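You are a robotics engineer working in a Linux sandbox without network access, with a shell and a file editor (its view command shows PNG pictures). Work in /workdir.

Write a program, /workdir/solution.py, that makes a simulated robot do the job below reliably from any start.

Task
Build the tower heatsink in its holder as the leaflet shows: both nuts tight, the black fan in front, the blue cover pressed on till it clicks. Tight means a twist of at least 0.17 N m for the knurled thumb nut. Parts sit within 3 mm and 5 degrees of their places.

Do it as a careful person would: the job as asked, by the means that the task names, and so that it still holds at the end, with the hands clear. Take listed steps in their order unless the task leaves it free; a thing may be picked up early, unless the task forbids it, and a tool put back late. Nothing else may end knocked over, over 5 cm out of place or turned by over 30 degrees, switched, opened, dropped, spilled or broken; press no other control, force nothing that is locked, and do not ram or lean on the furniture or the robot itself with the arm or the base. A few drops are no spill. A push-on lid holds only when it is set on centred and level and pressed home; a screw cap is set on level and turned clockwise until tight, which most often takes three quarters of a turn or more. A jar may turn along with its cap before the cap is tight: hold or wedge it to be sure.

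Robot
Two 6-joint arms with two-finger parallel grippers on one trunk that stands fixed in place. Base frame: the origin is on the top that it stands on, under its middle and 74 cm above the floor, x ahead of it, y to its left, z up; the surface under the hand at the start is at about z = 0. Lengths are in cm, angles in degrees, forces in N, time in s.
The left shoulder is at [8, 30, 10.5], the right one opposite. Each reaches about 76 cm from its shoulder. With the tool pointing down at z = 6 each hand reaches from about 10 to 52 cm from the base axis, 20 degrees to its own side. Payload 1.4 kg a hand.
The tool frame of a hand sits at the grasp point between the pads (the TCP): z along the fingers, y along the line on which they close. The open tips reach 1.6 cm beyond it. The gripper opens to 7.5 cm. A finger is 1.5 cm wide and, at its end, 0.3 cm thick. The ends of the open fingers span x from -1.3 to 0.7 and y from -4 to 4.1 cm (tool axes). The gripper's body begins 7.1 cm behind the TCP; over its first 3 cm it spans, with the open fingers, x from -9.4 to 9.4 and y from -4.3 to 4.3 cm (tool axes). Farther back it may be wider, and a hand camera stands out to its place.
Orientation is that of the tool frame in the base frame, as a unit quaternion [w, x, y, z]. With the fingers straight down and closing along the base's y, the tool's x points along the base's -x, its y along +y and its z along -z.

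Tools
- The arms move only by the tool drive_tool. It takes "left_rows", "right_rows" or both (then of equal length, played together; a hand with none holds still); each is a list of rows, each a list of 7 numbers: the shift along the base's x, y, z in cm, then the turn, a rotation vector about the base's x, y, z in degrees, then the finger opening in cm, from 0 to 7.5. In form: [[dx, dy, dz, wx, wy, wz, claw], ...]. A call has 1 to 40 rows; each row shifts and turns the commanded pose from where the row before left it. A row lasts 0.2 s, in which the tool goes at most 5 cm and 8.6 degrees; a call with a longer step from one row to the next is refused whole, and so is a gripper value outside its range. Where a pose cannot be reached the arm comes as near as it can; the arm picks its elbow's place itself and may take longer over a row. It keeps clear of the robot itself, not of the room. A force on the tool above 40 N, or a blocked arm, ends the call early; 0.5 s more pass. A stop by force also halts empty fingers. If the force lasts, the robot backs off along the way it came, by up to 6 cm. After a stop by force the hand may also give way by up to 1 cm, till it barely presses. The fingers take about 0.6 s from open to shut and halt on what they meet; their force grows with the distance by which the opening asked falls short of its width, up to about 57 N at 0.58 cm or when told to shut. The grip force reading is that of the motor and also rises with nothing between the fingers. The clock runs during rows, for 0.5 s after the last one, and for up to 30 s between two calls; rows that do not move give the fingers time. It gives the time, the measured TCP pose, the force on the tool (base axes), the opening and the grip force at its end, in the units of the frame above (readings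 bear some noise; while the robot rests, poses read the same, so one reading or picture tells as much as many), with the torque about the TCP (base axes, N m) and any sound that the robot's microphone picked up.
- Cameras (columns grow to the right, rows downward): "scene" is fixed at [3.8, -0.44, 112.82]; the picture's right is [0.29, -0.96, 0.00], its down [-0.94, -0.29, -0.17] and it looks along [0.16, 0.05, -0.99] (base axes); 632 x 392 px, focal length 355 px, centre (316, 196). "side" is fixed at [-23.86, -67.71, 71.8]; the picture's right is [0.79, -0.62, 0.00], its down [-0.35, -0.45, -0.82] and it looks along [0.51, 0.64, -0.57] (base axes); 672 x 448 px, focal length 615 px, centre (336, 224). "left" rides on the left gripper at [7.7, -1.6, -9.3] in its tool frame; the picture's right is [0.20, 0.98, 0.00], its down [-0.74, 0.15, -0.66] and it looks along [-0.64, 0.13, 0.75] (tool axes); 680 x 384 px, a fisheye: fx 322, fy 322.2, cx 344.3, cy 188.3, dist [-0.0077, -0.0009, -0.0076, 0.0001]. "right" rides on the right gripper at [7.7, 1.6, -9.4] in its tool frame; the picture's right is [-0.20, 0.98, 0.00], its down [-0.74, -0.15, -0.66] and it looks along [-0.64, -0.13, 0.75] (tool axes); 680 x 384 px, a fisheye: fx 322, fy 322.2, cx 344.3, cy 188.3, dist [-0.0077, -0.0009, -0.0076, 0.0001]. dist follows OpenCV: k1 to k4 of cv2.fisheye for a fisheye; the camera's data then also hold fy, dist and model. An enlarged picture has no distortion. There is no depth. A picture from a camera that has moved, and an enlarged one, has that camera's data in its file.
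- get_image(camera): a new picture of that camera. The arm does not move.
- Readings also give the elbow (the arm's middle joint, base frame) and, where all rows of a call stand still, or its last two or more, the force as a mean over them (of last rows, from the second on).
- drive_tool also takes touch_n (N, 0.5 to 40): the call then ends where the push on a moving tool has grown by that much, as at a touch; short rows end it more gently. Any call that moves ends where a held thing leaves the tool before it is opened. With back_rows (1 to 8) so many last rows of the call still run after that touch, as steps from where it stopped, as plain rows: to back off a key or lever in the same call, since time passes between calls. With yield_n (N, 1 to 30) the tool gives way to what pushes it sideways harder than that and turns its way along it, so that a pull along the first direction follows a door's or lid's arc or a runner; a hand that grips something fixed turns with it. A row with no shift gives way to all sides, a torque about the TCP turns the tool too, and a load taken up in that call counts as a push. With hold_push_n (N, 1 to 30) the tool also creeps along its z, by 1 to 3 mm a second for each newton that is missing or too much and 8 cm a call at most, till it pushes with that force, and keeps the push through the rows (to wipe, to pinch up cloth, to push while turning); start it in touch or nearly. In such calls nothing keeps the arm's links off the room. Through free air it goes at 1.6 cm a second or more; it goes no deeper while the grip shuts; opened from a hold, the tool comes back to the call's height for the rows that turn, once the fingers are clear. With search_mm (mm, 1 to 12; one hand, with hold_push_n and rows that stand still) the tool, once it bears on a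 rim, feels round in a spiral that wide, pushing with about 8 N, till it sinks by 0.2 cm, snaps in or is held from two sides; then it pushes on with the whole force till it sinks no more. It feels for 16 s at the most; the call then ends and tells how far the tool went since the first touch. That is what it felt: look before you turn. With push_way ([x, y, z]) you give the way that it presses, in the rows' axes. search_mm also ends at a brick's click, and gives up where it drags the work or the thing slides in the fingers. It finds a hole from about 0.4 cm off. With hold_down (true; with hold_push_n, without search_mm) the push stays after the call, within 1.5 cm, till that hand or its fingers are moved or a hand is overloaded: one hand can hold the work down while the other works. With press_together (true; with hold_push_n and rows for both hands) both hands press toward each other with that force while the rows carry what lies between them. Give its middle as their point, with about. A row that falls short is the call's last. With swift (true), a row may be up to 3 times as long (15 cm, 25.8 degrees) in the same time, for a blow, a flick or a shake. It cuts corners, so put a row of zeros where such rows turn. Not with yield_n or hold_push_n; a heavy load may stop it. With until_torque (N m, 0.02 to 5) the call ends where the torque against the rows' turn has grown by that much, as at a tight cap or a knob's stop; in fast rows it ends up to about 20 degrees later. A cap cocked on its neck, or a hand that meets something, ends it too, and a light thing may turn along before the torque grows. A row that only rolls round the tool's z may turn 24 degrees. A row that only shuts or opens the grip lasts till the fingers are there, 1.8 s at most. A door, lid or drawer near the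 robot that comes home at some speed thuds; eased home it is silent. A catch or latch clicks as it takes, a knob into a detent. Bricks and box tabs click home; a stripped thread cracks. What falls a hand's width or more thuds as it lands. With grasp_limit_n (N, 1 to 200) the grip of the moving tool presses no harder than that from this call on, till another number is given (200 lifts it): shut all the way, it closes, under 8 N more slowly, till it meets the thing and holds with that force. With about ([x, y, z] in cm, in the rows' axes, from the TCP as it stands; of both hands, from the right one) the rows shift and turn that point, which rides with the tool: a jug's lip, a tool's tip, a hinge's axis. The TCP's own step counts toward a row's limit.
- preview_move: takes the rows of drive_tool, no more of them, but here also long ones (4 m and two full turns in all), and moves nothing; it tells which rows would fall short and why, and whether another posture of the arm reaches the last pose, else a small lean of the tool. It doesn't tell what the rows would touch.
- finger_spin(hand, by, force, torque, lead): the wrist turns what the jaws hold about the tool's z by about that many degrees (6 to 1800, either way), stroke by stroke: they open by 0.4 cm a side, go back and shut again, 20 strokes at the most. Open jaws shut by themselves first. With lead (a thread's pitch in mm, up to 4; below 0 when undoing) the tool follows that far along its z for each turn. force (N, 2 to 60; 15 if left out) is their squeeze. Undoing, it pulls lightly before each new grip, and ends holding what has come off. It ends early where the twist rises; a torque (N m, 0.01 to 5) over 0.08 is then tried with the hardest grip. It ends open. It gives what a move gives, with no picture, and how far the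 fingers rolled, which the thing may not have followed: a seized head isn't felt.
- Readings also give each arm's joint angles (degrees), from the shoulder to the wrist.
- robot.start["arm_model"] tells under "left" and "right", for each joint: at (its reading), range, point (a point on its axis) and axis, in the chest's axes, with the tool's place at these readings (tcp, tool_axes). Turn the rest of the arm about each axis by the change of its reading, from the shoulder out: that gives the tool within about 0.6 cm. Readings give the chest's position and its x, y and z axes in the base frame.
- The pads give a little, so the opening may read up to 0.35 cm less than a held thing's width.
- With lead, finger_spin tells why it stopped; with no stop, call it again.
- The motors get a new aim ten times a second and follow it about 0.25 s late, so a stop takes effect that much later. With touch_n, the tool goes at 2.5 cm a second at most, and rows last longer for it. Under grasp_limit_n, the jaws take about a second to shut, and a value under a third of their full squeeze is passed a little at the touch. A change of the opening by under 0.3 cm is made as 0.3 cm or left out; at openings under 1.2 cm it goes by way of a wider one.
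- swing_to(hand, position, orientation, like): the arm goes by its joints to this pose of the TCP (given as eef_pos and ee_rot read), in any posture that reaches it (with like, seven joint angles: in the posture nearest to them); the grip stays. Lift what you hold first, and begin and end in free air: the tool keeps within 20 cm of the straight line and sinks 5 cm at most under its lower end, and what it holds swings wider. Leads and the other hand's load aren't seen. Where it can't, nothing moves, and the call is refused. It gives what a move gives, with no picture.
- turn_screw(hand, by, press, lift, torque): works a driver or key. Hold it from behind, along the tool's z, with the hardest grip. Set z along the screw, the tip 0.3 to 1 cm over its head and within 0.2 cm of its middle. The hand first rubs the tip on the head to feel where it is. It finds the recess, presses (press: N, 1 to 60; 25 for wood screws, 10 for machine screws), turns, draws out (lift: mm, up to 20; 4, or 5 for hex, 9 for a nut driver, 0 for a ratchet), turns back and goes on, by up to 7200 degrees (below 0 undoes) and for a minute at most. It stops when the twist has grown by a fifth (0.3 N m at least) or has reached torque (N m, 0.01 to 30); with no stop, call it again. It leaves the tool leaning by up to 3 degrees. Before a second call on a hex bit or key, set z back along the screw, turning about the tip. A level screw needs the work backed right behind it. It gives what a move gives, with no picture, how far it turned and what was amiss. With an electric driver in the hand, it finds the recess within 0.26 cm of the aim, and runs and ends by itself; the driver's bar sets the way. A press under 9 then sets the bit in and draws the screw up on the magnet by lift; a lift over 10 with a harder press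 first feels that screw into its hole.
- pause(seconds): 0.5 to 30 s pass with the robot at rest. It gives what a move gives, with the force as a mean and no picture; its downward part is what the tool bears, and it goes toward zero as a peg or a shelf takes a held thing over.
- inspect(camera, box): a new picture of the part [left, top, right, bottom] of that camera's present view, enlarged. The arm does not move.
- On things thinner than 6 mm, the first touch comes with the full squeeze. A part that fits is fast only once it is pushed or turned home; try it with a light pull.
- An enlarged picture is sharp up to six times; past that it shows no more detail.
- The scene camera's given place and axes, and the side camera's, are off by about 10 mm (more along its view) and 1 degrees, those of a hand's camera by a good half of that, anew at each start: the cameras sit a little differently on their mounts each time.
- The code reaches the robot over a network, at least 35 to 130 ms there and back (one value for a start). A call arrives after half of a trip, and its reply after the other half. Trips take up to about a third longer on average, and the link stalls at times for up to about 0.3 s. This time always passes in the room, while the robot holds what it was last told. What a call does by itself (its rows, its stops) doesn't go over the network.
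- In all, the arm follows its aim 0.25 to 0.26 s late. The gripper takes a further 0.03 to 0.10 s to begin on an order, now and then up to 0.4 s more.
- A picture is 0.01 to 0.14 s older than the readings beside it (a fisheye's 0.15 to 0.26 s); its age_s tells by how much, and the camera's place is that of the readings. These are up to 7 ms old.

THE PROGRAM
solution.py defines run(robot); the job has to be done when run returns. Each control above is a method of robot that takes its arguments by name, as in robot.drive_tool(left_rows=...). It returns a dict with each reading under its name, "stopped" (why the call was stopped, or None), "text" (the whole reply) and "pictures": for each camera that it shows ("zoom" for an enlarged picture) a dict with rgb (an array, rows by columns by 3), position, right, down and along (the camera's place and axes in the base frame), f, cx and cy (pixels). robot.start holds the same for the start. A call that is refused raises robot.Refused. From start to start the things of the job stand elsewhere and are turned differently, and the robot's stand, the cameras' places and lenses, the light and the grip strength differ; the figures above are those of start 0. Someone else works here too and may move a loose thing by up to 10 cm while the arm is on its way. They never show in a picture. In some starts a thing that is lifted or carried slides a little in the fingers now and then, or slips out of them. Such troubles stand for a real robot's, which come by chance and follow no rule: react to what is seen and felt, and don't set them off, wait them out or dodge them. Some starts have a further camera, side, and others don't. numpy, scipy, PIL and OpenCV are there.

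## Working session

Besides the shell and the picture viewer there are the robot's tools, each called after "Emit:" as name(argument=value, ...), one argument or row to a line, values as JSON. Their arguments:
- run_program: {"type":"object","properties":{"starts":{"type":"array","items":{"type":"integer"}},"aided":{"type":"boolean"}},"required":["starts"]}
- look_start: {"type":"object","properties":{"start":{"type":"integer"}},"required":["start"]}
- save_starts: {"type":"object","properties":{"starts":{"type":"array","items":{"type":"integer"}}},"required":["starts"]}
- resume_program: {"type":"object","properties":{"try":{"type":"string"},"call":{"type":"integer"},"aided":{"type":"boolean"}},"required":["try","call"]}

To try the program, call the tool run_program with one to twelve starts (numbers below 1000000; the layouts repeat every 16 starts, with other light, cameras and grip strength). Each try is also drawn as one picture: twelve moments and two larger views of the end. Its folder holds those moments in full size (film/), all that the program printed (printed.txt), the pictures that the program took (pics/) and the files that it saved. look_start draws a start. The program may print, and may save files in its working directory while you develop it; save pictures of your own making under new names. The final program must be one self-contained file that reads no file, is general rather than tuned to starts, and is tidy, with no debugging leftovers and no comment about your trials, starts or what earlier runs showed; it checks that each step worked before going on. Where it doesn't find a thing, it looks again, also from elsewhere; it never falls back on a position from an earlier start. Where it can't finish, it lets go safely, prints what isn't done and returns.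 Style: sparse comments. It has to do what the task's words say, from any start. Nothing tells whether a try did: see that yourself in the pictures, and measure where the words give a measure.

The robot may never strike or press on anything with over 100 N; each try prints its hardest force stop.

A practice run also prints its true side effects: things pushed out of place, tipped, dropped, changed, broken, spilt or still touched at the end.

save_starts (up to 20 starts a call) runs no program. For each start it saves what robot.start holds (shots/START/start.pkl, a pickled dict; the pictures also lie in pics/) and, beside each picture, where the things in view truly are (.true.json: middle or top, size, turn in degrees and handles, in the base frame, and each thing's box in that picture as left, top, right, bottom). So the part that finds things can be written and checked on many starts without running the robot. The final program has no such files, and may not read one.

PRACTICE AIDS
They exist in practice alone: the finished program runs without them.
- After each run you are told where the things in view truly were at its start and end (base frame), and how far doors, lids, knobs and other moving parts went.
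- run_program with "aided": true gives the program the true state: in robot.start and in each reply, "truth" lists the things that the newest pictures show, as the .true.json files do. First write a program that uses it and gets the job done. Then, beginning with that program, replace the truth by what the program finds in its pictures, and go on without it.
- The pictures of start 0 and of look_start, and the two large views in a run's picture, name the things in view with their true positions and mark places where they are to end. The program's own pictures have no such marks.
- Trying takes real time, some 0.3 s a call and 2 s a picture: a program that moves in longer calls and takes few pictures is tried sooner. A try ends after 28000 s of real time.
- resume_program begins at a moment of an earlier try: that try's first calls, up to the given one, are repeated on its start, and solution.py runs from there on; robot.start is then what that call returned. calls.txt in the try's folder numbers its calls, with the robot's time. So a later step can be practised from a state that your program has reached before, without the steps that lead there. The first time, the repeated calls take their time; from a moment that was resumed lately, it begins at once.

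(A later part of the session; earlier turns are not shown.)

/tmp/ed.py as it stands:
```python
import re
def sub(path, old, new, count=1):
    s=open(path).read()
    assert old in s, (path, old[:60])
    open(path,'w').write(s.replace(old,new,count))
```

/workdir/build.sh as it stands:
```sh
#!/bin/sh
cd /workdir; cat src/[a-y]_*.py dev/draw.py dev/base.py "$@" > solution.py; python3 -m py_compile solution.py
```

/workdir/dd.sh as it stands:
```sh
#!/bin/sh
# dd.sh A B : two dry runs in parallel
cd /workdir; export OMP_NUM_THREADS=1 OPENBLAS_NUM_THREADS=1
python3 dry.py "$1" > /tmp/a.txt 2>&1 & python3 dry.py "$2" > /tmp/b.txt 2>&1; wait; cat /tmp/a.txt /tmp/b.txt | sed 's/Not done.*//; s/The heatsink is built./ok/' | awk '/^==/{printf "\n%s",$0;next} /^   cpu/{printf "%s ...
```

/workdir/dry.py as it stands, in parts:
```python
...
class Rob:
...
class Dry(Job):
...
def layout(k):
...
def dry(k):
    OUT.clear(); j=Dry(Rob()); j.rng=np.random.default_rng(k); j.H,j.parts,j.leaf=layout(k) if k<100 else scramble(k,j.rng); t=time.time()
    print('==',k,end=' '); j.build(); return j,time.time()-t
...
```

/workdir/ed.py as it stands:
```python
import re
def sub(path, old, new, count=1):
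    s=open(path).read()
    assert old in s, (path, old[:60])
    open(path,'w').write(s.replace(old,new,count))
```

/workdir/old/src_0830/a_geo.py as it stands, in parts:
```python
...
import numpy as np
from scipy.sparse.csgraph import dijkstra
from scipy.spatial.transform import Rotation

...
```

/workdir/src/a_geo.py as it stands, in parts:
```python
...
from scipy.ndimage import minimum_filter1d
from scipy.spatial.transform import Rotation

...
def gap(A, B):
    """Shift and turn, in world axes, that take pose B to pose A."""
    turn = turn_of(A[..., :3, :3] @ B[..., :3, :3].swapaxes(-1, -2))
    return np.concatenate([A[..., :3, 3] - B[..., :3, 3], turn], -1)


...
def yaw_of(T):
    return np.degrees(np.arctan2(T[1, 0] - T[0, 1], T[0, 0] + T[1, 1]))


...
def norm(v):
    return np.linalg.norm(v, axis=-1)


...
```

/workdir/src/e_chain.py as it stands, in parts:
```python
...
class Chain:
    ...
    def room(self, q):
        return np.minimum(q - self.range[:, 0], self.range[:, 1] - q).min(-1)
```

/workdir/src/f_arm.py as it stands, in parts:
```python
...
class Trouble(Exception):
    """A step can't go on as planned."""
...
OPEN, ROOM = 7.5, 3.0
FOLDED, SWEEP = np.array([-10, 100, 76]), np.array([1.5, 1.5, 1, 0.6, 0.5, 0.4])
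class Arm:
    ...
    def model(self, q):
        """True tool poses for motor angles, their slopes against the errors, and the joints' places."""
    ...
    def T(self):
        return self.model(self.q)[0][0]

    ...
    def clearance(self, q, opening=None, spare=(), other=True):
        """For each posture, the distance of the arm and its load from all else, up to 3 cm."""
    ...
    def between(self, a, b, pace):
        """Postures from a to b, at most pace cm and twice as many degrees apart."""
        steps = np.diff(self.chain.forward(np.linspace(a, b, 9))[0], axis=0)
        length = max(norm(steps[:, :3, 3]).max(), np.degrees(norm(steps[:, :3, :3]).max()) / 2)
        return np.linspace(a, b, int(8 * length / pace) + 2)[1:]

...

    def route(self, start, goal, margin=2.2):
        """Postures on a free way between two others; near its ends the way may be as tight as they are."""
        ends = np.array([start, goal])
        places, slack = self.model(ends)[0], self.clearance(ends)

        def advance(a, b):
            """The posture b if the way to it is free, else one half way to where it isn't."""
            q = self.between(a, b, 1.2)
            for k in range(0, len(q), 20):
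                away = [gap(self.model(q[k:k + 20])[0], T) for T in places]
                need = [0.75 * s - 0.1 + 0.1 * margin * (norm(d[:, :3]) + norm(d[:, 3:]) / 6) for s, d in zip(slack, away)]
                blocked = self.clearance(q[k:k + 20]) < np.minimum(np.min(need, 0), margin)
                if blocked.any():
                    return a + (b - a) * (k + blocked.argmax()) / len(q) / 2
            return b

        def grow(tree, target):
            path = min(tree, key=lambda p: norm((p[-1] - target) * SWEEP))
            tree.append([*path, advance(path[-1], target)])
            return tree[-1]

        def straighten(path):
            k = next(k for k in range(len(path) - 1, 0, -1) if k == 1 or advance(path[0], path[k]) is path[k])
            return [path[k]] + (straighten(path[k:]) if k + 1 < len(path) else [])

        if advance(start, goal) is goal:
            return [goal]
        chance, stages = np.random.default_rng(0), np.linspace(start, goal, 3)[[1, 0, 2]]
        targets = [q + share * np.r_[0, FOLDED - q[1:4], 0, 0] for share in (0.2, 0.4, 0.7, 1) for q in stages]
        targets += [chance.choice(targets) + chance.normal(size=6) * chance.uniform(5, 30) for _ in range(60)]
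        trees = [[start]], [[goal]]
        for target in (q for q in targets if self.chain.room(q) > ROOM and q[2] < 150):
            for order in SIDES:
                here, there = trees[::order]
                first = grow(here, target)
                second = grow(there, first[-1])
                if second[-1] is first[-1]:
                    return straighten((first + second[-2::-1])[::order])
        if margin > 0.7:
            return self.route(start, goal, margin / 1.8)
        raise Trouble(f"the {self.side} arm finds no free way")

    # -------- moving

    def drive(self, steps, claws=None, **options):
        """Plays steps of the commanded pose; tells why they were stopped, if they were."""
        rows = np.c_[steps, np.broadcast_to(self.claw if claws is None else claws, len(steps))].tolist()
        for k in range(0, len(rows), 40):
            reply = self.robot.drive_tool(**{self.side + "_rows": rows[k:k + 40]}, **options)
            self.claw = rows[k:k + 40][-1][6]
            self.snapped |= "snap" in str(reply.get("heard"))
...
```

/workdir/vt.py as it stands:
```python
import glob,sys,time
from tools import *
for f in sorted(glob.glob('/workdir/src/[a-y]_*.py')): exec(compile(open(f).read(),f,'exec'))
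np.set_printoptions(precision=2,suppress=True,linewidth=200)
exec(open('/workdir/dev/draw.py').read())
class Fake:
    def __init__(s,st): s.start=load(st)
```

```bash
cd /workdir; cat src/j_steps.py; cat dry.py
```

```text
# ---------------------------------------------------------------- the steps of the leaflet

BAR_Z, NUT_Z, THREAD_START, STUD_TOP, PIPE_TOP, LEAD = 2.2, 3.0, 3.45, PLATE + STUD_H, PLATE + 0.5 + PIPE_H, 0.08
PACKS_TOP, COVER_H, SNUG, TIGHT = COMB_TOP + 4 * PACK_H, 1.4, 0.14, 0.27
PIPE_PLACES = (PITCH, 0, -PITCH)
BUILDING = {
    "base": leaning((0, 0, 0.5), -90, (25, 20), 5.2, 5.9, 3.4 * Z),
    "pipe": leaning((0.6, 0, 5), 0, (45, 40, 50), 2 * (LEG_Y + PIPE_R), OPEN, -3 * X),
    "bar": leaning((3.9, 0, 0.2), 0, (0,), 2.8, 4.6, 2.6 * Z),
    "pack": leaning((0, -0.8, 0.9), 90, (25, 20, 30, 35), 5.2, 7, 2.2 * Z),
    "black fan": leaning((-0.6, 0.7, 5.6), 90, (45, 40, 50, 55), 2.51, 4.4, 3.5 * Z),
    "white fan": leaning((-0.6, -0.7, 5.6), -90, (50, 40, 45, 55), 2.51, 4.4, 3.5 * Z),
    "cover": leaning((0, 0.4, 0.35), 90, (30, 35, 25), 4.8, 6.6, 2.2 * Z),
}


class Job(Hands):
    def place(self, x, z, yaw=0.0):
        return self.holder.T @ flat(x, 0, z, yaw)

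    def region(self, x, y, z):
        return carry(self.holder.T, lattice(x, y, z, 2))

    def over(self, name, x, z, yaw=0.0):
        """A place that is reckoned from where a built part was last seen."""
        T = [b for b in self.built[1:] if b.name == name][-1].T
        return flat(*T[:2, 3], 0, yaw_of(T)) @ flat(x, 0, z, yaw)

    def on_pipes(self, z):
        """The middle of the pipes' tips, at a height."""
        tips = np.array([carry(b.T, (0, 0, PIPE_H)) - x * self.holder.T[:3, 0]
                         for b, x in zip([b for b in self.built[1:] if b.name == "pipe"], PIPE_PLACES)])
        return flat(*(tips.min(0) + tips.max(0))[:2] / 2, z, yaw_of(self.holder.T))

    def next_one(self, name):
        if not self.named(name):
            return self.add(name, self.find(name))
        if name == "pipe":
            return min(self.named(name), key=lambda b: b.T[0, 3])
        return min(self.named(name), key=lambda b: norm(b.T[:2, 3] - self.holder.T[:2, 3]))

    def make_room(self, arm, tools):
        """Moves fans away that stand where the hand has to work."""
        balls = arm.balls(arm.solve(tools)[0], 5.0)
        for fan in self.named("black fan") + self.named("white fan"):
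            for _ in range(3):
                if fan.gaps(*balls).min() < 0.8:
                    self.relay(fan, self.right, BUILDING[fan.name], away=22)

    def install(self, name, arm, insert, seat, height, grasps=None):
        """Fetches a part and has insert bring it down to its seat from that height, as often as it takes."""
        grasps, body, reason = grasps or BUILDING[name], self.next_one(name), "it doesn't sit in its place"
        rooms = [arm.solve([raised(seat, z) @ g.T for z in (0, height)])[1].min() for g in grasps]
        grasps = [g for g, room in zip(grasps, rooms) if room >= min(max(rooms), 7) or name == "nut"]
        for _ in range(8):
            try:
                for hand in self.arms:
                    if hand.held and (hand is not arm or hand.grasp not in grasps):
                        self.set_down(hand, hand.held.home)
                if body in self.things:
                    if seat[2, 3] < COMB_TOP:
                        self.make_room(arm, [seat @ flat(0, 0, z, yaw) @ g.T for g in grasps for z in (0, height)
                                             for yaw in np.linspace(*g.span, 6)])
                    self.fetch(body, arm, grasps)
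                    keep(self, 'held%d' % len(self.built))
                if arm.held:
                    insert(arm, seat)
                    self.let_go(arm)
                if self.confirm(arm, body, seat):
                    body.expect(seat, spread(PLAY[name]))
                    self.built.append(body)
                    return
            except Trouble as trouble:
                note('TROUBLE', trouble)
                reason = trouble
                if isinstance(trouble, Dropped):
                    self.after_slip(seat)
        raise Lost(reason)

    def after_slip(self, seat):
        (arm,) = [a for a in self.arms if a.held]
        body = self.let_go(arm)
        note('slipped at', body.T[:3, 3])
        if not self.in_line(body.T, seat, 4):
            T = body.home if self.in_line(body.T, body.home) else flat(*body.T[:2, 3], 0, yaw_of(body.T))
            self.add(body.name, body).expect(T, ON_TABLE)

    def confirm(self, arm, body, seat):
        """Tells whether a part that was let go is in its seat; if not, it is taken or looked for again."""
        if "fan" in body.name and self.seated(arm.other, body, seat):
            return True
        for again in (False, True):
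            if again:
                arm.go(self.back_off(arm, seat @ arm.grasp.before), 1)
            if self.seated(arm, body, seat):
                return True
        unseen = body.score < 0.35
        if unseen:
            body.expect(seat)
        if body.name == "nut":
            body.expect(flat(*body.T[:3, 3], yaw_of(self.holder.T) + np.mean(arm.grasp.span)))
        arm.go(body.T @ arm.grasp.before)
        if not self.take(arm, body, arm.grasp):
            self.find_again(self.add(body.name, body))
        elif unseen and body.name != "nut":
            self.lower(arm, seat)
            self.let_go(arm)
            return True
        return False

    @staticmethod
    def in_line(A, B, within=2):
        return norm(A[:2, 3] - B[:2, 3]) < within

    def hover(self, arm, T):
        if self.in_line(arm.load, T) and arm.load[2, 3] < T[2, 3] + 1:
            arm.line(T @ inv(arm.grip), 0.4)
        else:
            arm.go(T @ inv(arm.grip), 0.3)

    def put(self, arm, goal, mouth, focus):
        self.hover(arm, raised(goal(), mouth + 1.1))
        self.feed(arm, goal, mouth, focus)

    def set_base(self, arm, T):
        focus = self.region((-6, 6), (-3, 3), (1, 4))
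        self.hover(arm, raised(T, 5.2))
        self.align(arm, lambda: T, 5.2, focus, 0.2)
        self.feed(arm, lambda: T, 0.57, focus)
        self.lower(arm, T)

    def set_pipe(self, arm, T):
        self.put(arm, lambda: T, COMB_TOP - PLATE - 0.8, self.region((-2, 2), (-4, 4), (2, 9)))
        self.lower(arm, T)

    def set_bar(self, arm, T):
        if not self.in_line(arm.load, T) or arm.load[2, 3] > PIPE_TOP:
            # The wrist can't hold the bar level above the pipes, so its front end leads.
            for lean in range(17, 30, 3):
                top = T @ pose((3.9, 0, 12.6 + 0.16 * lean), (0, -lean, 0)) @ pose((-3.9, 0, 0))
                if arm.solve(top @ inv(arm.grip))[1][0] > 6:
                    break
            self.hover(arm, top)
            self.align(arm, lambda: top, 0, self.region((-5.5, 5.5), (-3, 3), (12, 15)), 0.2)
        arm.line(raised(T, 4) @ inv(arm.grip), touch_n=12)
        self.feed(arm, lambda: self.over("base", 0, BAR_Z), STUD_TOP - BAR_Z, self.region((-5.5, 5.5), (-2, 2), (2, 5)))
        self.lower(arm, T)

    def stroke_span(self, arm, stud, grasp):
        """The longest span of yaws through which the hand can turn a nut on a stud."""
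        yaws, free = np.arange(-60, 190, 2.0), True
        for z in (0, 1.2):
            q, room = arm.solve([stud @ flat(0, 0, z, yaw) @ grasp.T for yaw in yaws])
            spare = [b for b in self.built + self.things if b.name in ("base", "bar", "black fan", "white fan")]
            free &= (room > 2) & (arm.clearance(q, 3.0, spare, other=False) > 0.25)
        runs = np.flatnonzero(np.diff(np.r_[0, free, 0])).reshape(-1, 2) - [0, 1]
        return max(yaws[runs], key=np.ptp, default=np.zeros(2))

    def install_nut(self, x, pitches):
        grasps, stud = leaning((0, 0, 0.3), 0, pitches, 2 * NUT_R, 3.8, 2.2 * Z), self.place(x, NUT_Z)
        for grasp in grasps:
            grasp.span = self.stroke_span(self.right, stud, grasp)
        note('spans', *[g.span for g in grasps])
        widest = max(np.ptp(g.span) for g in grasps)
        if widest < 16:
            raise Lost("the hand has no room to turn the nut")
        self.install("nut", self.right, self.set_nut, stud, 1.2, [g for g in grasps if np.ptp(g.span) > 0.8 * widest])

    def set_nut(self, arm, T):
        x, (low, high) = (inv(self.holder.T) @ T)[0, 3], arm.grasp.span
        turned, slides, rows, idle = 0, 0, int((high - low) / 7.5) + 1, [0.05]

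        def start():
            return self.over("bar", x, THREAD_START, high - 4)

        def stroke(yaws):
            z = max(THREAD_START - LEAD * turned / 360, NUT_Z)
            return arm.solve([self.over("bar", x, z, yaw) @ inv(arm.grip) for yaw in yaws], arm.q)[0]

        def yaw_now():
            return wrap(yaw_of(inv(self.holder.T) @ arm.load) - high) + high

        def new_grip():
            back = stroke(np.linspace(yaw_now(), high, rows + 1)[1:])
            return np.vstack([arm.aim, back, back[-1], back[-1]]), [3.0] * (rows + 2) + [0.0]

        if not self.in_line(arm.load, T, 0.6) or arm.load[2, 3] > THREAD_START + 0.15:
            self.put(arm, start, STUD_TOP - THREAD_START, self.region((x - 1.5, x + 1.5), (-1.5, 1.5), (3, 5.5)))
            arm.line(raised(start(), -0.1) @ inv(arm.grip), 0.15)
        snug = arm.follow(stroke(np.linspace(yaw_now(), low, 2 * rows + 1)[1:]), until_torque=SNUG)
        arm.grip = arm.first_grip = inv(arm.grasp.T)
        while turned < 3600:
            q, claws = new_grip()
            if snug:
                arm.follow(q, claws)
                peak = 0
                for yaw in np.arange(high - 3, low - 1, -3):
                    arm.follow(stroke([yaw]))
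                    peak = max(peak, arm.torque[2] - np.median(idle))
                    note('tighten', turned, yaw, yaw_now(), arm.torque, np.median(idle), arm.opening, truly(self, arm.held)[:40])
                    if peak > TIGHT and turned > 1500:
                        return
                # At the limit of their grip the fingers slide round the nut.
                snug, slides = peak > SNUG, slides + 1 if peak > 0.7 * TIGHT else 0
                if slides >= 3:
                    return
            else:
                q = np.vstack([q, stroke(np.linspace(high, low, rows + 1)[1:])])
                snug = arm.follow(q, claws + [0.0] * rows, until_torque=SNUG) or arm.torque[2] > np.median(idle) + SNUG
                idle += [] if snug else [arm.torque[2]]
                note('stroke', turned, yaw_now(), arm.torque, arm.force, arm.opening, truly(self, arm.held)[:40])
            turned += high - low
        self.let_go(arm)
        raise Lost("the nut doesn't get tight")

    def set_pack(self, arm, T):
        focus = self.region((-3, 3), (-4.2, 4.2), (11, 16.5))
        self.put(arm, lambda: self.on_pipes(T[2, 3]), PIPE_TOP - T[2, 3], focus)
        self.lower(arm, T)

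    def set_fan(self, arm, T):
        side = np.sign((inv(self.holder.T) @ T)[0, 3])
        focus = self.region((side, side * 5.2), (-4.5, 4.5), (11, 21))

        def at(out, y, z, tilt=0.0):
            T = self.over("pack", 0, PACKS_TOP) @ pose((side * (FAN_X + out), y, z), (-tilt, 0, 0))
            return T @ flat(0, 0, 0, 90 + 90 * side)

        self.hover(arm, at(0, 0, 1.8))
        self.check_grip(arm, arm.look())
        self.bring_watcher(arm, self.place(side * 2, 15)[:3, 3])
        # One rail dips beside the packs and is drawn against them, so that the other one clears them.
        for out in (0.12, 0.18, 0.06, 0.12, 0.25, 0.0):
            arm.line(at(out, 0.25, 1.1, 4) @ inv(arm.grip), 0.4)
            self.watch(arm, focus)
            arm.alight(at(out, 0.25, 0.6, 4))
            for way in ((out, 0.25, -0.08, 4), (out - 0.05, -0.45, -0.15, 4), (out - 0.05, -0.45, -0.75, 3)):
                arm.line(at(*way) @ inv(arm.grip), 0.15)
                note('hook', gap(arm.load, at(0, 0, 0)), arm.force, arm.torque)
            if arm.load[2, 3] < PACKS_TOP - 0.5:
                break
        else:
            raise Trouble(f"the {arm.held.name} doesn't go into its grooves")
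        arm.line(at(0, -0.05, -1.5) @ inv(arm.grip), 0.2)
        self.lower(arm, at(0, -0.05, -5.3), beyond=0)
        note('fan in', self.watch(arm, self.region((side, side * 5.2), (-4.5, 4.5), (7, 16))), gap(arm.load, T), truly(self, arm.held))

    def set_cover(self, arm, T):
        focus, arm.snapped = self.region((-3, 3), (-4.2, 4.2), (11, 16)), False
        self.put(arm, lambda: self.on_pipes(PACKS_TOP), PIPE_TOP - PACKS_TOP, focus)
        arm.line(self.on_pipes(T[2, 3]) @ inv(arm.grip), 0.15)

    def press_cover(self):
        arm = self.right
        T = self.on_pipes(PACKS_TOP) @ Grasp((0, 0, COVER_H), 45, 18, 0, 0, Z).T
        arm.go(raised(T, 3), 0.5)
        arm.jaws(0)
        for _ in range(3):
            arm.settle(raised(T, 0.7))
            for depth in np.arange(-0.3, 4, 0.3):
                if arm.line(raised(T, -depth), 0.15) or arm.snapped:
                    break
                note('press', depth, gap(arm.T, T), arm.force)
            arm.line(raised(T, 3), 0.5)
            if arm.snapped:
                return
        raise Lost("the cover doesn't click")

    def prepare(self):
        self.survey()
        note([(b.name, b.T[:2, 3], round(yaw_of(b.T))) for b in self.things + self.built])
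        for arm in self.arms:
            self.park(arm.other)
            self.calibrate(arm)
        for name in CARRYING:
            while len(self.named(name)) < KINDS[name].count:
                self.add(name, self.find(name))

    def steps(self):
        left, right, place = self.left, self.right, self.place
        yield "finding the parts", self.prepare
        yield "the base", lambda: self.install("base", left, self.set_base, place(0, PLATE), 5.2)
        for x in PIPE_PLACES:
            yield "the pipes", lambda x=x: self.install("pipe", left, self.set_pipe, place(x, PLATE + 0.5), 4.3)
        yield "the clamp bar", lambda: self.install("bar", right, self.set_bar, place(0, BAR_Z), 4)
        yield "the front nut", lambda: self.install_nut(-STUD_X, (-30, -25, -20))
        yield "the back nut", lambda: self.install_nut(STUD_X, (0, -3, -6))
        for z in np.arange(COMB_TOP, PACKS_TOP - 1, PACK_H):
            yield "the fin packs", lambda z=z: self.install("pack", right, self.set_pack, place(0, z), PIPE_TOP + 1.1 - z)
        yield "the white fan", lambda: self.install("white fan", right, self.set_fan, place(FAN_X, COMB_TOP, 180), 9.8)
        yield "the black fan", lambda: self.install("black fan", right, self.set_fan, place(-FAN_X, COMB_TOP), 9.8)
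        yield "the cover", lambda: self.install("cover", right, self.set_cover, place(0, PACKS_TOP + 0.15), 2)
        yield "pressing the cover on", self.press_cover

    def clear_away(self, arm):
        """Frees a hand and takes it away from the work."""
        if arm.held and not self.in_line(arm.load, self.holder.T, 6):
            self.set_down(arm, arm.held.home)
        elif arm.held:
            arm.line(raised(arm.T, -arm.load[2, 3]), 0.3, touch_n=6)
            self.let_go(arm)
        self.park(arm)

    def build(self):
        steps = list(self.steps())
        for k, (_, step) in enumerate(steps):
            if k < getattr(self, 'first', 0): continue  # dev
            try:
                step()
            except (Lost, Trouble, self.robot.Refused) as reason:
                print(f"Stopped: {reason}. Not done:", ", ".join(dict.fromkeys(name for name, _ in steps[k:])))
                note('GAVE UP', reason)
                break
            self.first = k + 1  # dev
            keep(self, 'step%02d' % k)
        else:
            print("The heatsink is built.")
        for arm in self.arms[::-1]:
            try:
                self.clear_away(arm)
            except (Trouble, self.robot.Refused) as reason:
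                print(f"The {arm.side} hand isn't clear: {reason}")


def run(robot):
    SPY[0] = robot = Spy(robot)  # dev
    Job(robot).build()
exec(open('/workdir/off.py').read())
import json
LAY=pickle.load(open('/workdir/layouts.pkl','rb'))
START=pickle.load(open('/workdir/shots/0/start.pkl','rb'))
class Rob:
    start=START; Refused=KeyError
NM={'copper base block':'base','clamp bar':'bar','fin pack':'pack','slide-on fan':'fan','knurled thumb nut':'nut','top cover':'cover'}
OUT=[]; VERB=False
def note(*a):
    if a[0] in('TROUBLE','GAVE UP','relay','spans','watchers') or VERB: OUT.append(' '.join('%.2f'%x if isinstance(x,(float,np.floating)) else str(x) for x in a))
G['note']=note; G['keep']=G['snap']=lambda *a:None; G['truly']=lambda *a:''
def follow(s,q,claws=None,**o):
    q=np.array(q); j=s.job; T=s.chain.forward(np.vstack([s.aim,q]))[0]; d=gap(T[1:],T[:-1])
    if norm(d[:,:3]).max()>5 or norm(d[:,3:]).max()>8.6: OUT.append('ROW TOO LONG %.1f %.1f'%(norm(d[:,:3]).max(),norm(d[:,3:]).max()))
    if s.chain.room(q).min()<0: OUT.append('LIMIT %s %.1f'%(j.doing,s.chain.room(q).min()))
    P=np.vstack([s.between(a,b,.5) for a,b in zip([s.aim,*q],q)]); j.rows+=len(q)+4
    caller=[f.function for f in __import__('inspect').stack()[1:5]]
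    free='travel' in caller
    held=s.held
    if not free: s.held=None
    c=s.clearance(P,None if claws is None else 3.0,spare=[] if free else [j.top,held,j.target]+[j.holder]*(j.doing=='base')+[b for b in j.built[1:] if b.name in('base','bar')]); s.held=held
    if c.min()<0.15:
        s.held=held if free else None
        OUT.append('TIGHT %s %s %.2f %s'%(j.doing,'/'.join(caller[:3]),c.min(),[(n,float(d),k) for n,d,k,*_ in why(s,P[c.argmin()]) if d<.3 and k<-2][:3])); s.held=held
    s.q=s.aim=q[-1]
def jaws(s,o,**k): s.claw=o; s.opening=o if o else s.job.width
Arm.follow=follow; Arm.jaws=jaws
class Dry(Job):
    rows=0; doing=''; target=None; width=0
    def prepare(s):
        for a in s.arms: a.job=s; a.q=a.aim=PARKED; a.errors[:6]=s.rng.normal(size=6)*[1,.7,.7,2,2,2]; a.errors[9:11]=s.rng.normal(size=2)*.8
        H=s.H; s.holder=Body(SHAPES['holder'],flat(*H,0,0)); s.holder.name='holder'; s.built.append(s.holder)
        back=flat(H[0],0)
        s.walls += [Body(make_block(x, (-90, 90), z), back) for x, z in (((34.5, 60), (0, 90)), ((19, 60), (39, 90)))]
        s.add('rack',Body(SHAPES['rack'],flat(H[0]+7.4,H[1]+29)))
        for x in (-4,0,4): s.add('pipe',Body(SHAPES['pipe'],flat(H[0]+7.4+x,H[1]+29,.7)))
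        for y in (54,-49): s.add('carton',Body(SHAPES['carton'],flat(H[0]+11,H[1]+y)))
        s.add('leaflet',Body(SHAPES['leaflet'],flat(H[0]+s.leaf[0],H[1]+s.leaf[1])))
        for n,T in s.parts: s.add(n,Body(KINDS[n].shape,T))
    def study(s,*a): return True
    def check_grip(s,*a): pass
    def sight(s,*a): return 1
    watch=sight
    def seated(s,*a): return True
    def take(s,arm,body,g):
        s.width=g.width; s.target=body; return Job.take(s,arm,body,g)
    def install(s,name,*a):
        s.doing=name; return Job.install(s,name,*a)
    def press_cover(s):
        s.right.snapped=True; s.target=s.built[-1]; Job.press_cover(s)
Arm.look=lambda s:None
_f=Arm.follow
def f2(s,q,claws=None,**o):
    _f(s,q,claws,**o)
    if o.get('until_torque') or claws is not None or s.job.doing=='nut': s.torque=np.array([0,0,1.]) if claws is None or len(claws)==len(q) and claws[-2] else np.zeros(3)
    return 'stop' if o.get('until_torque') else None
Arm.follow=f2
def layout(k):
    th=LAY[k%16]; H=np.array([32,-5.5]) if [t for t in th if 'pipe' in t['name']][0]['centre'][1]>21 else np.array([37,-10.5])
    parts=[]; fans=['black fan','white fan']
    for t in th:
        n=NM.get(t['name'])
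        if n: parts.append((fans.pop(0) if n=='fan' else n,flat(*t['centre'][:2],0,t['yaw']-90)))
    lf=[t for t in th if 'leaflet' in t['name']]
    leaf=(lf[0]['centre'][0]-9.6-H[0],lf[0]['centre'][1]-H[1]) if lf else (15,1)
    return H,parts,leaf
def scramble(k,rng):
    H,parts,leaf=layout(k); out=[]
    fixed=[Body(SHAPES['holder'],flat(*H)),Body(SHAPES['rack'],flat(H[0]+7.4,H[1]+29)),Body(SHAPES['leaflet'],flat(H[0]+leaf[0],H[1]+leaf[1])),Body(make_robot_stand(),np.eye(4))]+[Body(SHAPES['carton'],flat(H[0]+11,H[1]+y)) for y in (54,-49)]
    for i,(n,_) in enumerate(parts):
        for _ in range(999):
            H2,p2,_=layout(rng.integers(16))
            if H2[0]!=H[0]: continue
            T=[T for m,T in p2 if m==n]; T=T[rng.integers(len(T))]; T=flat(*(T[:2,3]+rng.normal(size=2)*1.5),0,rng.uniform(0,360))
            b=Body(KINDS[n].shape,T)
            if all(c.shape.distance(carry(inv(c.T)@T,b.shape.skin),3).min()>1.5 for c in fixed) and not(T[0,3]>H[0]+leaf[0]-2 and abs(T[1,3]-H[1]-leaf[1])<24): break
        fixed.append(b); out.append((n,T))
    return H,out,leaf
def dry(k):
    OUT.clear(); j=Dry(Rob()); j.rng=np.random.default_rng(k); j.H,j.parts,j.leaf=layout(k) if k<100 else scramble(k,j.rng); t=time.time()
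    print('==',k,end=' '); j.build(); return j,time.time()-t
if __name__=='__main__':
    pat=os.environ.get('PAT','TROUBLE|GAVE|TIGHT|LIMIT|ROW')
    for k in eval(sys.argv[1]):
        j,t=dry(k); import re
        print('   cpu %.0f rows %d relays %s spans %s'%(t,j.rows,[o.split()[1] for o in OUT if o.startswith('relay')],[int(max(np.ptp(eval('[%s]'%','.join(x.split()))) for x in re.findall(r'\[(.*?)\]',o))) for o in OUT if o.startswith('spans')]))
        for o in list(dict.fromkeys(o for o in OUT if re.match(pat,o)))[:8]: print('    ',o[:170])
        sys.stdout.flush()
```

```bash
cd /workdir; cat dev/base.py; cat final.py; cat off.py; cat lg.sh; cat vw.py
```

```text
import pickle, os, time
np.set_printoptions(precision=2,suppress=True,linewidth=200)
class Spy:
    def __init__(s,r,n=0): s.r=r; s.n=n; s.start=r.start; s.Refused=r.Refused; s.truth={}; s.t=0
    def __getattr__(s,k):
        f=getattr(s.r,k)
        def g(**kw):
            s.n+=1; out=f(**kw); s.t=out.get('t',s.t)
            if out.get('truth'): s.truth=out['truth']
            if k not in('get_image','inspect'):
                h='left' if 'left_rows' in kw or kw.get('hand')=='left' else 'right'; rows=np.array(kw.get(h+'_rows',[[0]*7]))
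                extra=[l for l in out['text'].split('\n') if any(w in l.lower() for w in('short','search','slid'))]
                if out.get('heard'): LOG.write('%d HEARD %s\n'%(s.n,out['heard'])); extra.append(out['heard'])
                if out.get('stopped') and not kw.get('touch_n') and not kw.get('until_torque'): LOG.write('%d STOP %s\n'%(s.n,out['stopped'][:150]))
                CALLS.write('%d %s t%.0f %s n%d d%s c%.2f %s -> p%s F%s M%s o%.2f g%.0f %s %s\n'%(s.n,k[:5],s.t,h[0],len(rows),rows[:,:6].sum(0),rows[-1,6],{a:b for a,b in kw.items() if 'rows' not in a} or '',np.array(out[h+'_eef_pos']),np.array(out.get(h+'_mean force',out[h+'_wrist_force'])),np.array(out[h+'_ft_torque']),out[h+'_opening'],out[h+'_finger_force'],out['stopped'] or '',extra or '')); CALLS.flush()
            return out
        return g
CALLS=open('moves.txt','w'); LOG=open('log.txt','w'); SPY=[None]; T0=time.time()
def note(*a):
    line=' '.join('%.2f'%x if isinstance(x,(float,np.floating)) else str(x) for x in a)
    LOG.write('%d %s\n'%(SPY[0].n,line)); LOG.flush(); CALLS.write('# '+line+'\n')
def snap(label,views,bodies,others=()):
    os.makedirs('dbg',exist_ok=True)
    if DUMP: pickle.dump(dict(views=[(dict(v.picture,rgb=cv2.imencode('.jpg',v.rgb,[1,96,cv2.IMWRITE_JPEG_SAMPLING_FACTOR,cv2.IMWRITE_JPEG_SAMPLING_FACTOR_444])[1]),[(nm(s),T) for s,T in v.screens]) for v in views],cam=views[0].camera.T,prior=views[0].camera.prior,doubt=views[0].camera.doubt,bodies=[(nm(b.shape),b.T) for b in bodies],others=[(nm(b.shape),b.T) for b in others],truth=SPY[0].truth),open('dbg/%04d_%s.pkl'%(SPY[0].n,label),'wb'))
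    ims=[overlay(v,bodies,1,others) for v in views]; h=max(i.shape[0] for i in ims)
    cv2.imwrite('dbg/%04d_%s.jpg'%(SPY[0].n,label),np.hstack([np.pad(i,((0,h-i.shape[0]),(0,0),(0,0))) for i in ims])[...,::-1])
class P(pickle.Pickler):
    def persistent_id(s,o):
        if isinstance(o,Spy): return 'robot'
        for k,v in SHAPES.items():
            if o is v: return k
    def reducer_override(s,o):
        if isinstance(o,type) and o.__name__ in globals() and globals()[o.__name__] is o and o.__module__==P.__module__: return (eval,('__import__("builtins").G["%s"]'%o.__name__,))
        return NotImplemented
class U(pickle.Unpickler):
    def persistent_load(s,k): return SPY[0] if k=='robot' else SHAPES[k]
import builtins; builtins.G=globals()
def keep(job,label):
    P(open('ck_%s.pkl'%label,'wb')).dump((SPY[0].n,job.robot.start,job)); note('CHECKPOINT',label,'t=%.0f real=%.0f cpu=%.0f rss=%d'%(SPY[0].t,time.time()-T0,time.process_time(),__import__('resource').getrusage(0).ru_maxrss/1e3))
def restore(robot,path):
    SPY[0]=Spy(robot); n,start,job=U(open(path,'rb')).load(); SPY[0].n=n; SPY[0].start=start; return job
TRUE={'base':'copper base','pipe':'heat pipe','bar':'clamp bar','nut':'thumb nut','pack':'fin pack','cover':'top cover','black fan':'fan','white fan':'fan'}
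def truly(job,body):
    """true centre/yaw/tilt of the nearest such thing, and my estimate, both from the holder"""
    tr=SPY[0].truth
    if not tr or body is None: return ''
    if isinstance(tr,dict): tr=tr.get('things',tr)
    h=job.holder.T; H=np.array([32,-5.5,0] if h[0,3]<34.7 else [37,-10.5,0])
    T=next((a.T@a.grip for a in job.arms if a.held is body),body.T); T=inv(h)@T
    c=carry(T,(body.shape.low+body.shape.high)/2)
    ts=[t for t in tr if TRUE[body.name] in t['name']]
    if not ts: return 'unseen'
    t=min(ts,key=lambda t:norm(t['centre']-H-c))
    return 'TRUE %s yaw %s tilt %s | mine %s %.1f %.1f'%(t['centre']-H,t['yaw'],t['tilt'],c,wrap(yaw_of(T)-90,180),tilt_of(T))
DUMP=True
def nm(s): return next((k for k,v in SHAPES.items() if v is s),None) or round(2*(s.lines[:,1].max()-FINGER[-1,4]),1)
import re,glob,py_compile
out=[]
for f in sorted(glob.glob('/workdir/src/[a-y]_*.py')):
    for l in open(f).read().splitlines():
        if re.match(r'\s*(note|snap|keep)\(',l) or l.endswith('# dev'): continue
        out.append(l)
s='\n'.join(out)+'\n'
s=re.sub(r'\n+(# -{20,})',r'\n\n\n\1',s)
open('/workdir/solution.py','w').write(s); py_compile.compile('/workdir/solution.py',doraise=True)
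print(len(out),'lines; longest',max(map(len,out)))
for i,l in enumerate(s.splitlines()):
    if len(l)>120: print(i+1,len(l))
exec(open("/workdir/vt.py").read())
import os
os.makedirs('/tmp/off',exist_ok=True); _d=os.getcwd(); os.chdir('/tmp/off'); exec(open('/workdir/dev/base.py').read()); os.chdir(_d)
class FR:
    start=None; Refused=Exception
def note(*a): print(*['%.2f'%x if isinstance(x,(float,np.floating)) else x for x in a])
G=builtins.G; G['note']=note
def ck(run,label):
    import glob
    return restore(FR(),glob.glob('/workdir/runs/%s/ck_%s.pkl'%('%03d_*'%run if isinstance(run,int) else run,label))[0])
def why(a,q,opening=None):
    P,r=a.balls(np.atleast_2d(q),opening); out=[]
    for b in a.obstacles():
        d=b.shape.distance(carry(inv(b.T),P[0]),r+3)-r
        if d.min()<3: out.append((getattr(b,'name','wall'),round(d.min(),2),int(d.argmin())-len(r),P[0][d.argmin()],r[d.argmin()]))
    return out
def shp(n): return SHAPES[n] if isinstance(n,str) else make_fingers(n)
def dump(path):
    d=pickle.load(open(path,'rb')); cam=Body(None,d['cam'],spread((.5,.5,.5,2,2,2))); vs=[]
    for p,sc in d['views']:
        v=View(dict(p,rgb=cv2.imdecode(p['rgb'],1)),cam); v.screens=[(shp(n),T) for n,T in sc]; vs.append(v)
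    def B(n,T): b=Body(shp(n),T); b.name=n; return b
    d['views']=vs; d['bodies']=[B(*x) for x in d['bodies']]; d['others']=[B(*x) for x in d['others']]; return d
def pfit(make,p,free,cases,reach=(6,4,3,2.5,2.5),sig=.3):
    """cases: (views, body, others, mover); make(p)->Shape"""
    p=dict(p); p0=dict(p)
    for r in reach:
        S=make(p); D={k:make({**p,k:p[k]+.004}) for k in free}
        H=np.eye(len(free))/sig**2; g=np.array([(p0[k]-p[k])/sig**2 for k in free]); sc=[]
        for views,body,others,mover in cases:
            body.shape=S; fit(views,[body],r*.02,others); sc.append(agreement(views,body,others))
            Js=[];ws=[];ms=[]
            for v in views:
                t=Trace(v,body,others)
                if len(t.P)<8: continue
                t.search(r); m,w=t.match(r*.5); sl=t.slopes(); eye=carry(inv(body.T),v.camera.T[:3,3]); cols=[]
                for k in free:
                    P=D[k].edges(eye)[0]
                    if len(P)!=len(S.edges(eye)[0]): print('count',k); cols.append(0*m); continue
                    d=(P[t.index]-t.P)/.004; d[norm(d)>5]=0; cols.append((sl*(d@body.T[:3,:3].T)).sum(1))
                Js.append(np.c_[np.array(cols).T,sl,np.radians(np.cross(t.world-body.T[:3,3],sl))]); ws.append(w*t.weight/r**2); ms.append(m)
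            if not Js: continue
            J,w,m=np.vstack(Js),np.concatenate(ws),np.concatenate(ms); A=(J.T*w)@J; b=J.T@(w*m); n=len(free)
            K=A[:n,n:]@np.linalg.inv(A[n:,n:]+np.linalg.inv(spread((.5,.5,.5,2,2,2)))); H+=A[:n,:n]-K@A[n:,:n]; g+=b[:n]-K@b[n:]
        for k,s in zip(free,np.linalg.solve(H,g)): p[k]+=float(s)
    print('agree',np.round(sc,2)); print({k:'%.3f+-%.3f'%(p[k],s) for k,s in zip(free,np.sqrt(np.diag(np.linalg.inv(H))))}); return p
#!/bin/sh
# lg.sh PATTERN [N] [RUN]
cd /workdir; R=$(ls -d runs/${3:-}* | tail -1); grep -E "^[0-9]+ +($1)" $R/log.txt | tail -${2:-60} | sed 's/  */ /g; s/\[ /[/g; s/ \]/]/g; s/\b0\./\./g' | cut -c1-${W:-150}
import sys,glob,cv2,numpy as np
R=sorted(glob.glob('/workdir/runs/*'))[-1]
args=sys.argv[1:]
if args[0].startswith('r='): R=glob.glob('/workdir/runs/%03d_*'%int(args.pop(0)[2:]))[0]
W=1300
if args[0].startswith('w='): W=int(args.pop(0)[2:])
ims=[cv2.imread(sorted(glob.glob(R+'/dbg/*'+a+'*jpg') or glob.glob(R+'/pics/*'+a+'*png') or glob.glob(R+'/'+a))[0]) for a in args]
rows=[];row=[]
for i in ims:
    if row and sum(k.shape[1] for k in row)+i.shape[1]>1400: rows.append(row); row=[]
    row.append(i)
rows.append(row)
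rows=[np.hstack([np.pad(i,((0,max(k.shape[0] for k in r)-i.shape[0]),(0,0),(0,0))) for i in r]) for r in rows]
w=max(r.shape[1] for r in rows); o=np.vstack([np.pad(r,((0,0),(0,w-r.shape[1]),(0,0))) for r in rows])
k=min(1,W/w); cv2.imwrite('/workdir/v/a.png',cv2.resize(o,None,fx=k,fy=k,interpolation=cv2.INTER_AREA))
```

```bash
cd /workdir; python3 - <<'E'
exec(open('/workdir/ed.py').read())
s=open('src/f_arm.py').read()
a=s.index('    def route(self'); b=s.index('    # -------- moving')
new='''    def route(self, start, goal, margin=2.2):
        """Postures on a free way between two others; near its ends the way may be as tight as they are."""
        ends, chance = np.array([start, goal]), np.random.default_rng(0)
        places, slack = self.model(ends)[0], self.clearance(ends)

        def free(q):
            away = np.stack([gap(self.model(q)[0], T) for T in places], 1)
            need = 0.75 * slack - 0.1 + 0.1 * margin * (norm(away[..., :3]) + norm(away[..., 3:]) / 6)
            return (self.clearance(q) >= np.minimum(need.min(1), margin)) & (self.chain.room(q) > 0)

        @functools.cache
        def passable(a, b):
            q = self.between(stops[a], stops[b], 1.2)
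            return all(free(q[k::4]).all() for k in range(min(len(q), 4)))

        stages = np.linspace(start, goal, 3)
        stops = np.array([q + k * np.r_[0, FOLDED - q[1:4], 0, 0] for k in (0.1, 0.2, 0.4, 0.7, 1) for q in stages])
        stops = np.vstack([stops, chance.choice(stops, 45) + chance.normal(size=(45, 6)) * chance.uniform(4, 30, (45, 1))])
        stops = np.vstack([ends, stops[free(stops) & (self.chain.room(stops) > ROOM) & (stops[:, 2] < 150)]])
        cost = norm((stops[:, None] - stops) * SWEEP) + 10
        for _ in range(250):
            length, before = dijkstra(cost, indices=0, return_predecessors=True)
            if np.isinf(length[1]):
                break
            path = [1]
            while path[-1]:
                path.append(before[path[-1]])
            blocked = next((leg for leg in zip(path, path[1:]) if not passable(*sorted(leg))), None)
            if not blocked:
                return stops[path[-2::-1]]
            cost[blocked] = cost[blocked[::-1]] = 0
        if margin > 0.7:
            return self.route(start, goal, margin / 1.8)
        raise Trouble(f"the {self.side} arm finds no free way")

'''
open('src/f_arm.py','w').write(s[:a]+new+s[b:])
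sub('src/a_geo.py','from scipy.spatial','from scipy.sparse.csgraph import dijkstra\nfrom scipy.spatial')
E
./build.sh dev/t.py; time ./dd.sh "[1,3,12]" "[5,13,14]"
```

```text
== 1 Stopped: the left arm finds no free way.    cpu 22 rows 0 relays ['base', 'base', 'base', 'base', 'base', 'base', 'base', 'base'] spans []
     TROUBLE the left arm finds no free way
     GAVE UP the left arm finds no free way
== 3 ok   cpu 56 rows 3107 relays ['bar', 'black', 'cover'] spans [52, 56]
     TIGHT nut f2/line/let_go 0.11 [('holder', 0.29, -372), ('pipe', 0.11, -248)]
== 12 Stopped: the right arm can't reach its goal.    cpu 21 rows 1267 relays ['bar'] spans [50, 68]
     TROUBLE the right arm can't reach its goal
     GAVE UP the right arm can't reach its goal
== 5 Stopped: no hand can take the pack.    cpu 38 rows 2317 relays ['black', 'bar'] spans [52, 56]
     TIGHT nut f2/line/let_go -0.03 [('pipe', -0.03, -248)]
     TIGHT nut f2/travel/swing 0.14 [('pipe', 0.14, -248)]
     TROUBLE no hand can take the pack
     GAVE UP no hand can take the pack
== 13 ok   cpu 59 rows 3157 relays ['bar', 'white', 'black', 'cover'] spans [54, 56]
     TIGHT nut f2/line/let_go 0.10 [('pipe', 0.1, -338)]
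== 14 ok   cpu 73 rows 3509 relays ['bar', 'pack', 'pack', 'white', 'black', 'cover'] spans [62, 68]
real	2m51.107s
user	4m18.023s
sys	0m7.894s
```

```bash
cd /workdir; cat > d9.py <<'E'
exec(open('/workdir/dry.py').read().split("if __name__")[0])
for k in range(16):
    H,parts,leaf=layout(k)
    print(k,H,np.round(leaf,1),' '.join('%s(%.0f,%.0f,%.0f)'%(n.split()[0][:5],*T[:2,3],yaw_of(T)) for n,T in parts))
j=Dry(Rob()); print(j.left.chain.range, j.left.chain.points, j.left.chain.axes)
E
python3 d9.py
```

```text
0 [32.  -5.5] [15  1] base(20,20,-7) bar(57,28,103) pack(25,-31,16) pack(8,-11,-84) pack(53,-32,165) pack(22,-18,159) black(38,-20,-61) white(38,-34,-161) nut(15,2,-75) nut(24,6,116) cover(38,11,163)
1 [ 37.  -10.5] [14.   1.1] base(64,24,17) bar(18,25,-154) pack(22,-40,67) pack(18,-12,167) pack(36,-28,-75) pack(36,-39,177) black(47,-21,-5) white(52,-40,-63) nut(24,5,-116) nut(23,-2,174) cover(46,6,-162)
2 [32.  -5.5] [15  1] base(26,27,-74) bar(49,34,-5) pack(18,-40,112) pack(9,1,-10) pack(41,-27,4) pack(10,-15,-1) black(30,-25,-64) white(33,-36,-164) nut(15,9,-161) nut(19,-1,-151) cover(38,8,178)
3 [ 37.  -10.5] [15.6  0. ] base(28,19,-32) bar(60,26,160) pack(19,-14,5) pack(23,-40,172) pack(16,-1,-139) pack(36,-44,-130) black(35,-26,154) white(45,-32,142) nut(26,-1,-153) nut(34,6,156) cover(46,2,165)
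4 [ 37.  -10.5] [15  1] base(11,-6,-68) bar(30,16,-24) pack(22,-10,-50) pack(26,-24,118) pack(42,-44,-60) pack(60,-42,69) black(44,-26,-152) white(35,-27,175) nut(31,1,-153) nut(25,3,79) cover(44,7,-153)
5 [ 37.  -10.5] [15  1] base(28,21,-75) bar(16,10,46) pack(33,-32,-90) pack(21,-38,-76) pack(62,-35,-144) pack(36,-42,47) black(47,-15,-23) white(47,-36,177) nut(24,4,-173) nut(29,6,160) cover(40,6,-57)
6 [ 37.  -10.5] [16.4  2.4] base(25,-4,114) bar(27,16,173) pack(20,-33,-145) pack(24,-47,-116) pack(19,-16,126) pack(39,-41,71) black(46,-24,153) white(53,-37,-2) nut(24,4,-174) nut(36,7,-161) cover(48,-1,-171)
7 [ 37.  -10.5] [15  1] base(15,-6,-44) bar(32,28,22) pack(59,-38,79) pack(33,-41,-128) pack(22,-24,-69) pack(17,-35,-8) black(44,-24,173) white(43,-41,159) nut(26,-0,94) nut(34,8,47) cover(46,6,-170)
8 [ 37.  -10.5] [15.2  0.7] base(24,18,156) bar(47,28,-175) pack(22,-28,-2) pack(19,-12,-165) pack(36,-26,-10) pack(34,-38,115) black(44,-27,-166) white(51,-39,169) nut(25,1,-155) nut(41,-0,-102) cover(42,7,130)
9 [ 37.  -10.5] [15  1] base(27,19,-15) bar(15,-8,57) pack(20,-21,-175) pack(22,-37,-96) pack(30,-25,-70) pack(33,-36,163) black(48,-19,166) white(45,-32,-123) nut(26,1,34) nut(33,1,-175) cover(46,4,-153)
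10 [ 37.  -10.5] [16.   1.5] base(22,-11,-128) bar(13,0,92) pack(20,-25,80) pack(24,-35,-91) pack(55,-38,16) pack(36,-44,-161) black(43,-26,86) white(47,-38,162) nut(20,-0,-176) nut(41,2,-20) cover(48,-2,-168)
11 [ 37.  -10.5] [14.6  4.5] base(27,20,149) bar(58,26,40) pack(17,-28,-73) pack(20,-7,-48) pack(29,-25,2) pack(31,-39,173) black(44,-24,-178) white(52,-36,-87) nut(18,1,173) nut(30,3,18) cover(42,4,154)
12 [ 37.  -10.5] [14.1  0.5] base(22,-8,-106) bar(23,14,-154) pack(20,-22,-88) pack(26,-42,-32) pack(34,-25,73) pack(38,-35,-45) black(46,-24,178) white(49,-44,-160) nut(34,10,176) nut(30,3,169) cover(44,2,165)
13 [ 37.  -10.5] [15.4 -1.2] base(13,7,-39) bar(20,27,-106) pack(39,-37,76) pack(20,-14,5) pack(32,-24,-128) pack(20,-32,151) black(46,-26,165) white(52,-42,32) nut(16,-1,166) nut(29,6,170) cover(42,2,173)
14 [32.  -5.5] [15  1] base(11,11,-8) bar(23,30,5) pack(12,-2,-74) pack(26,-38,-145) pack(23,-22,60) pack(48,-32,-116) black(34,-23,158) white(36,-36,-171) nut(32,13,142) nut(20,11,169) cover(40,12,170)
15 [ 37.  -10.5] [15  1] base(38,29,-150) bar(16,21,138) pack(37,-33,155) pack(19,-13,33) pack(37,-44,-152) pack(22,-28,-165) black(47,-23,161) white(48,-38,-100) nut(35,13,152) nut(26,-4,-108) cover(43,4,-108)
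[[-148.  173.]
 [ -88.  118.]
 [   2.  175.]
 [ -88.   88.]
 [   2.  178.]
 [-118.  118.]] [[ 5.99 29.99  6.41]
 [ 7.99 29.98 10.5 ]
 [ 9.92 29.96 36.83]
 [35.11 29.81 38.22]
 [39.04 29.79 30.81]
 [35.08 29.8  27.29]] [[ 0.    0.   -1.  ]
 [ 0.01  1.    0.  ]
 [ 0.01  1.    0.  ]
 [ 0.01  1.    0.  ]
 [ 1.   -0.01 -0.  ]
 [ 0.    0.    1.  ]]
```

Emit:
look_start(
  start=1,
)

```text
t: 0.0
left_eef_pos: [39.8, 29.76, 13.16]
left_ee_rot: [0.001, -0.002, 1.0, -0.002]
left_wrist_force: [0.3, -0.1, 0.7]
left_ft_torque: [0.03, -0.01, 0.0]
left_opening: 7.5
left_finger_force: 0.0
left_joint angles: [0.2, 24.8, 0.0, 72.7, 82.4, 89.8, 0.5]
left_elbow: [19.08, 29.91, 34.48]
right_eef_pos: [39.82, -29.74, 13.08]
right_ee_rot: [0.001, 0.002, 1.0, 0.002]
right_wrist_force: [-0.2, -0.2, -0.4]
right_ft_torque: [-0.02, 0.01, -0.01]
right_opening: 7.5
right_finger_force: 0.0
right_joint angles: [0.3, 24.9, 0.0, 72.8, 82.2, 89.8, 0.5]
right_elbow: [19.09, -29.89, 34.49]
chest position: [0.0, -0.01, 10.5]
chest axes: [[1.0, 0.0, 0.0], [0.0, 1.0, 0.0], [0.0, 0.0, 1.0]]
pictures: runs/038_start1/pics/000_scene.png, runs/038_start1/pics/000_right.png, runs/038_start1/pics/000_left.png, runs/038_start1/pics/000_side.png
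```

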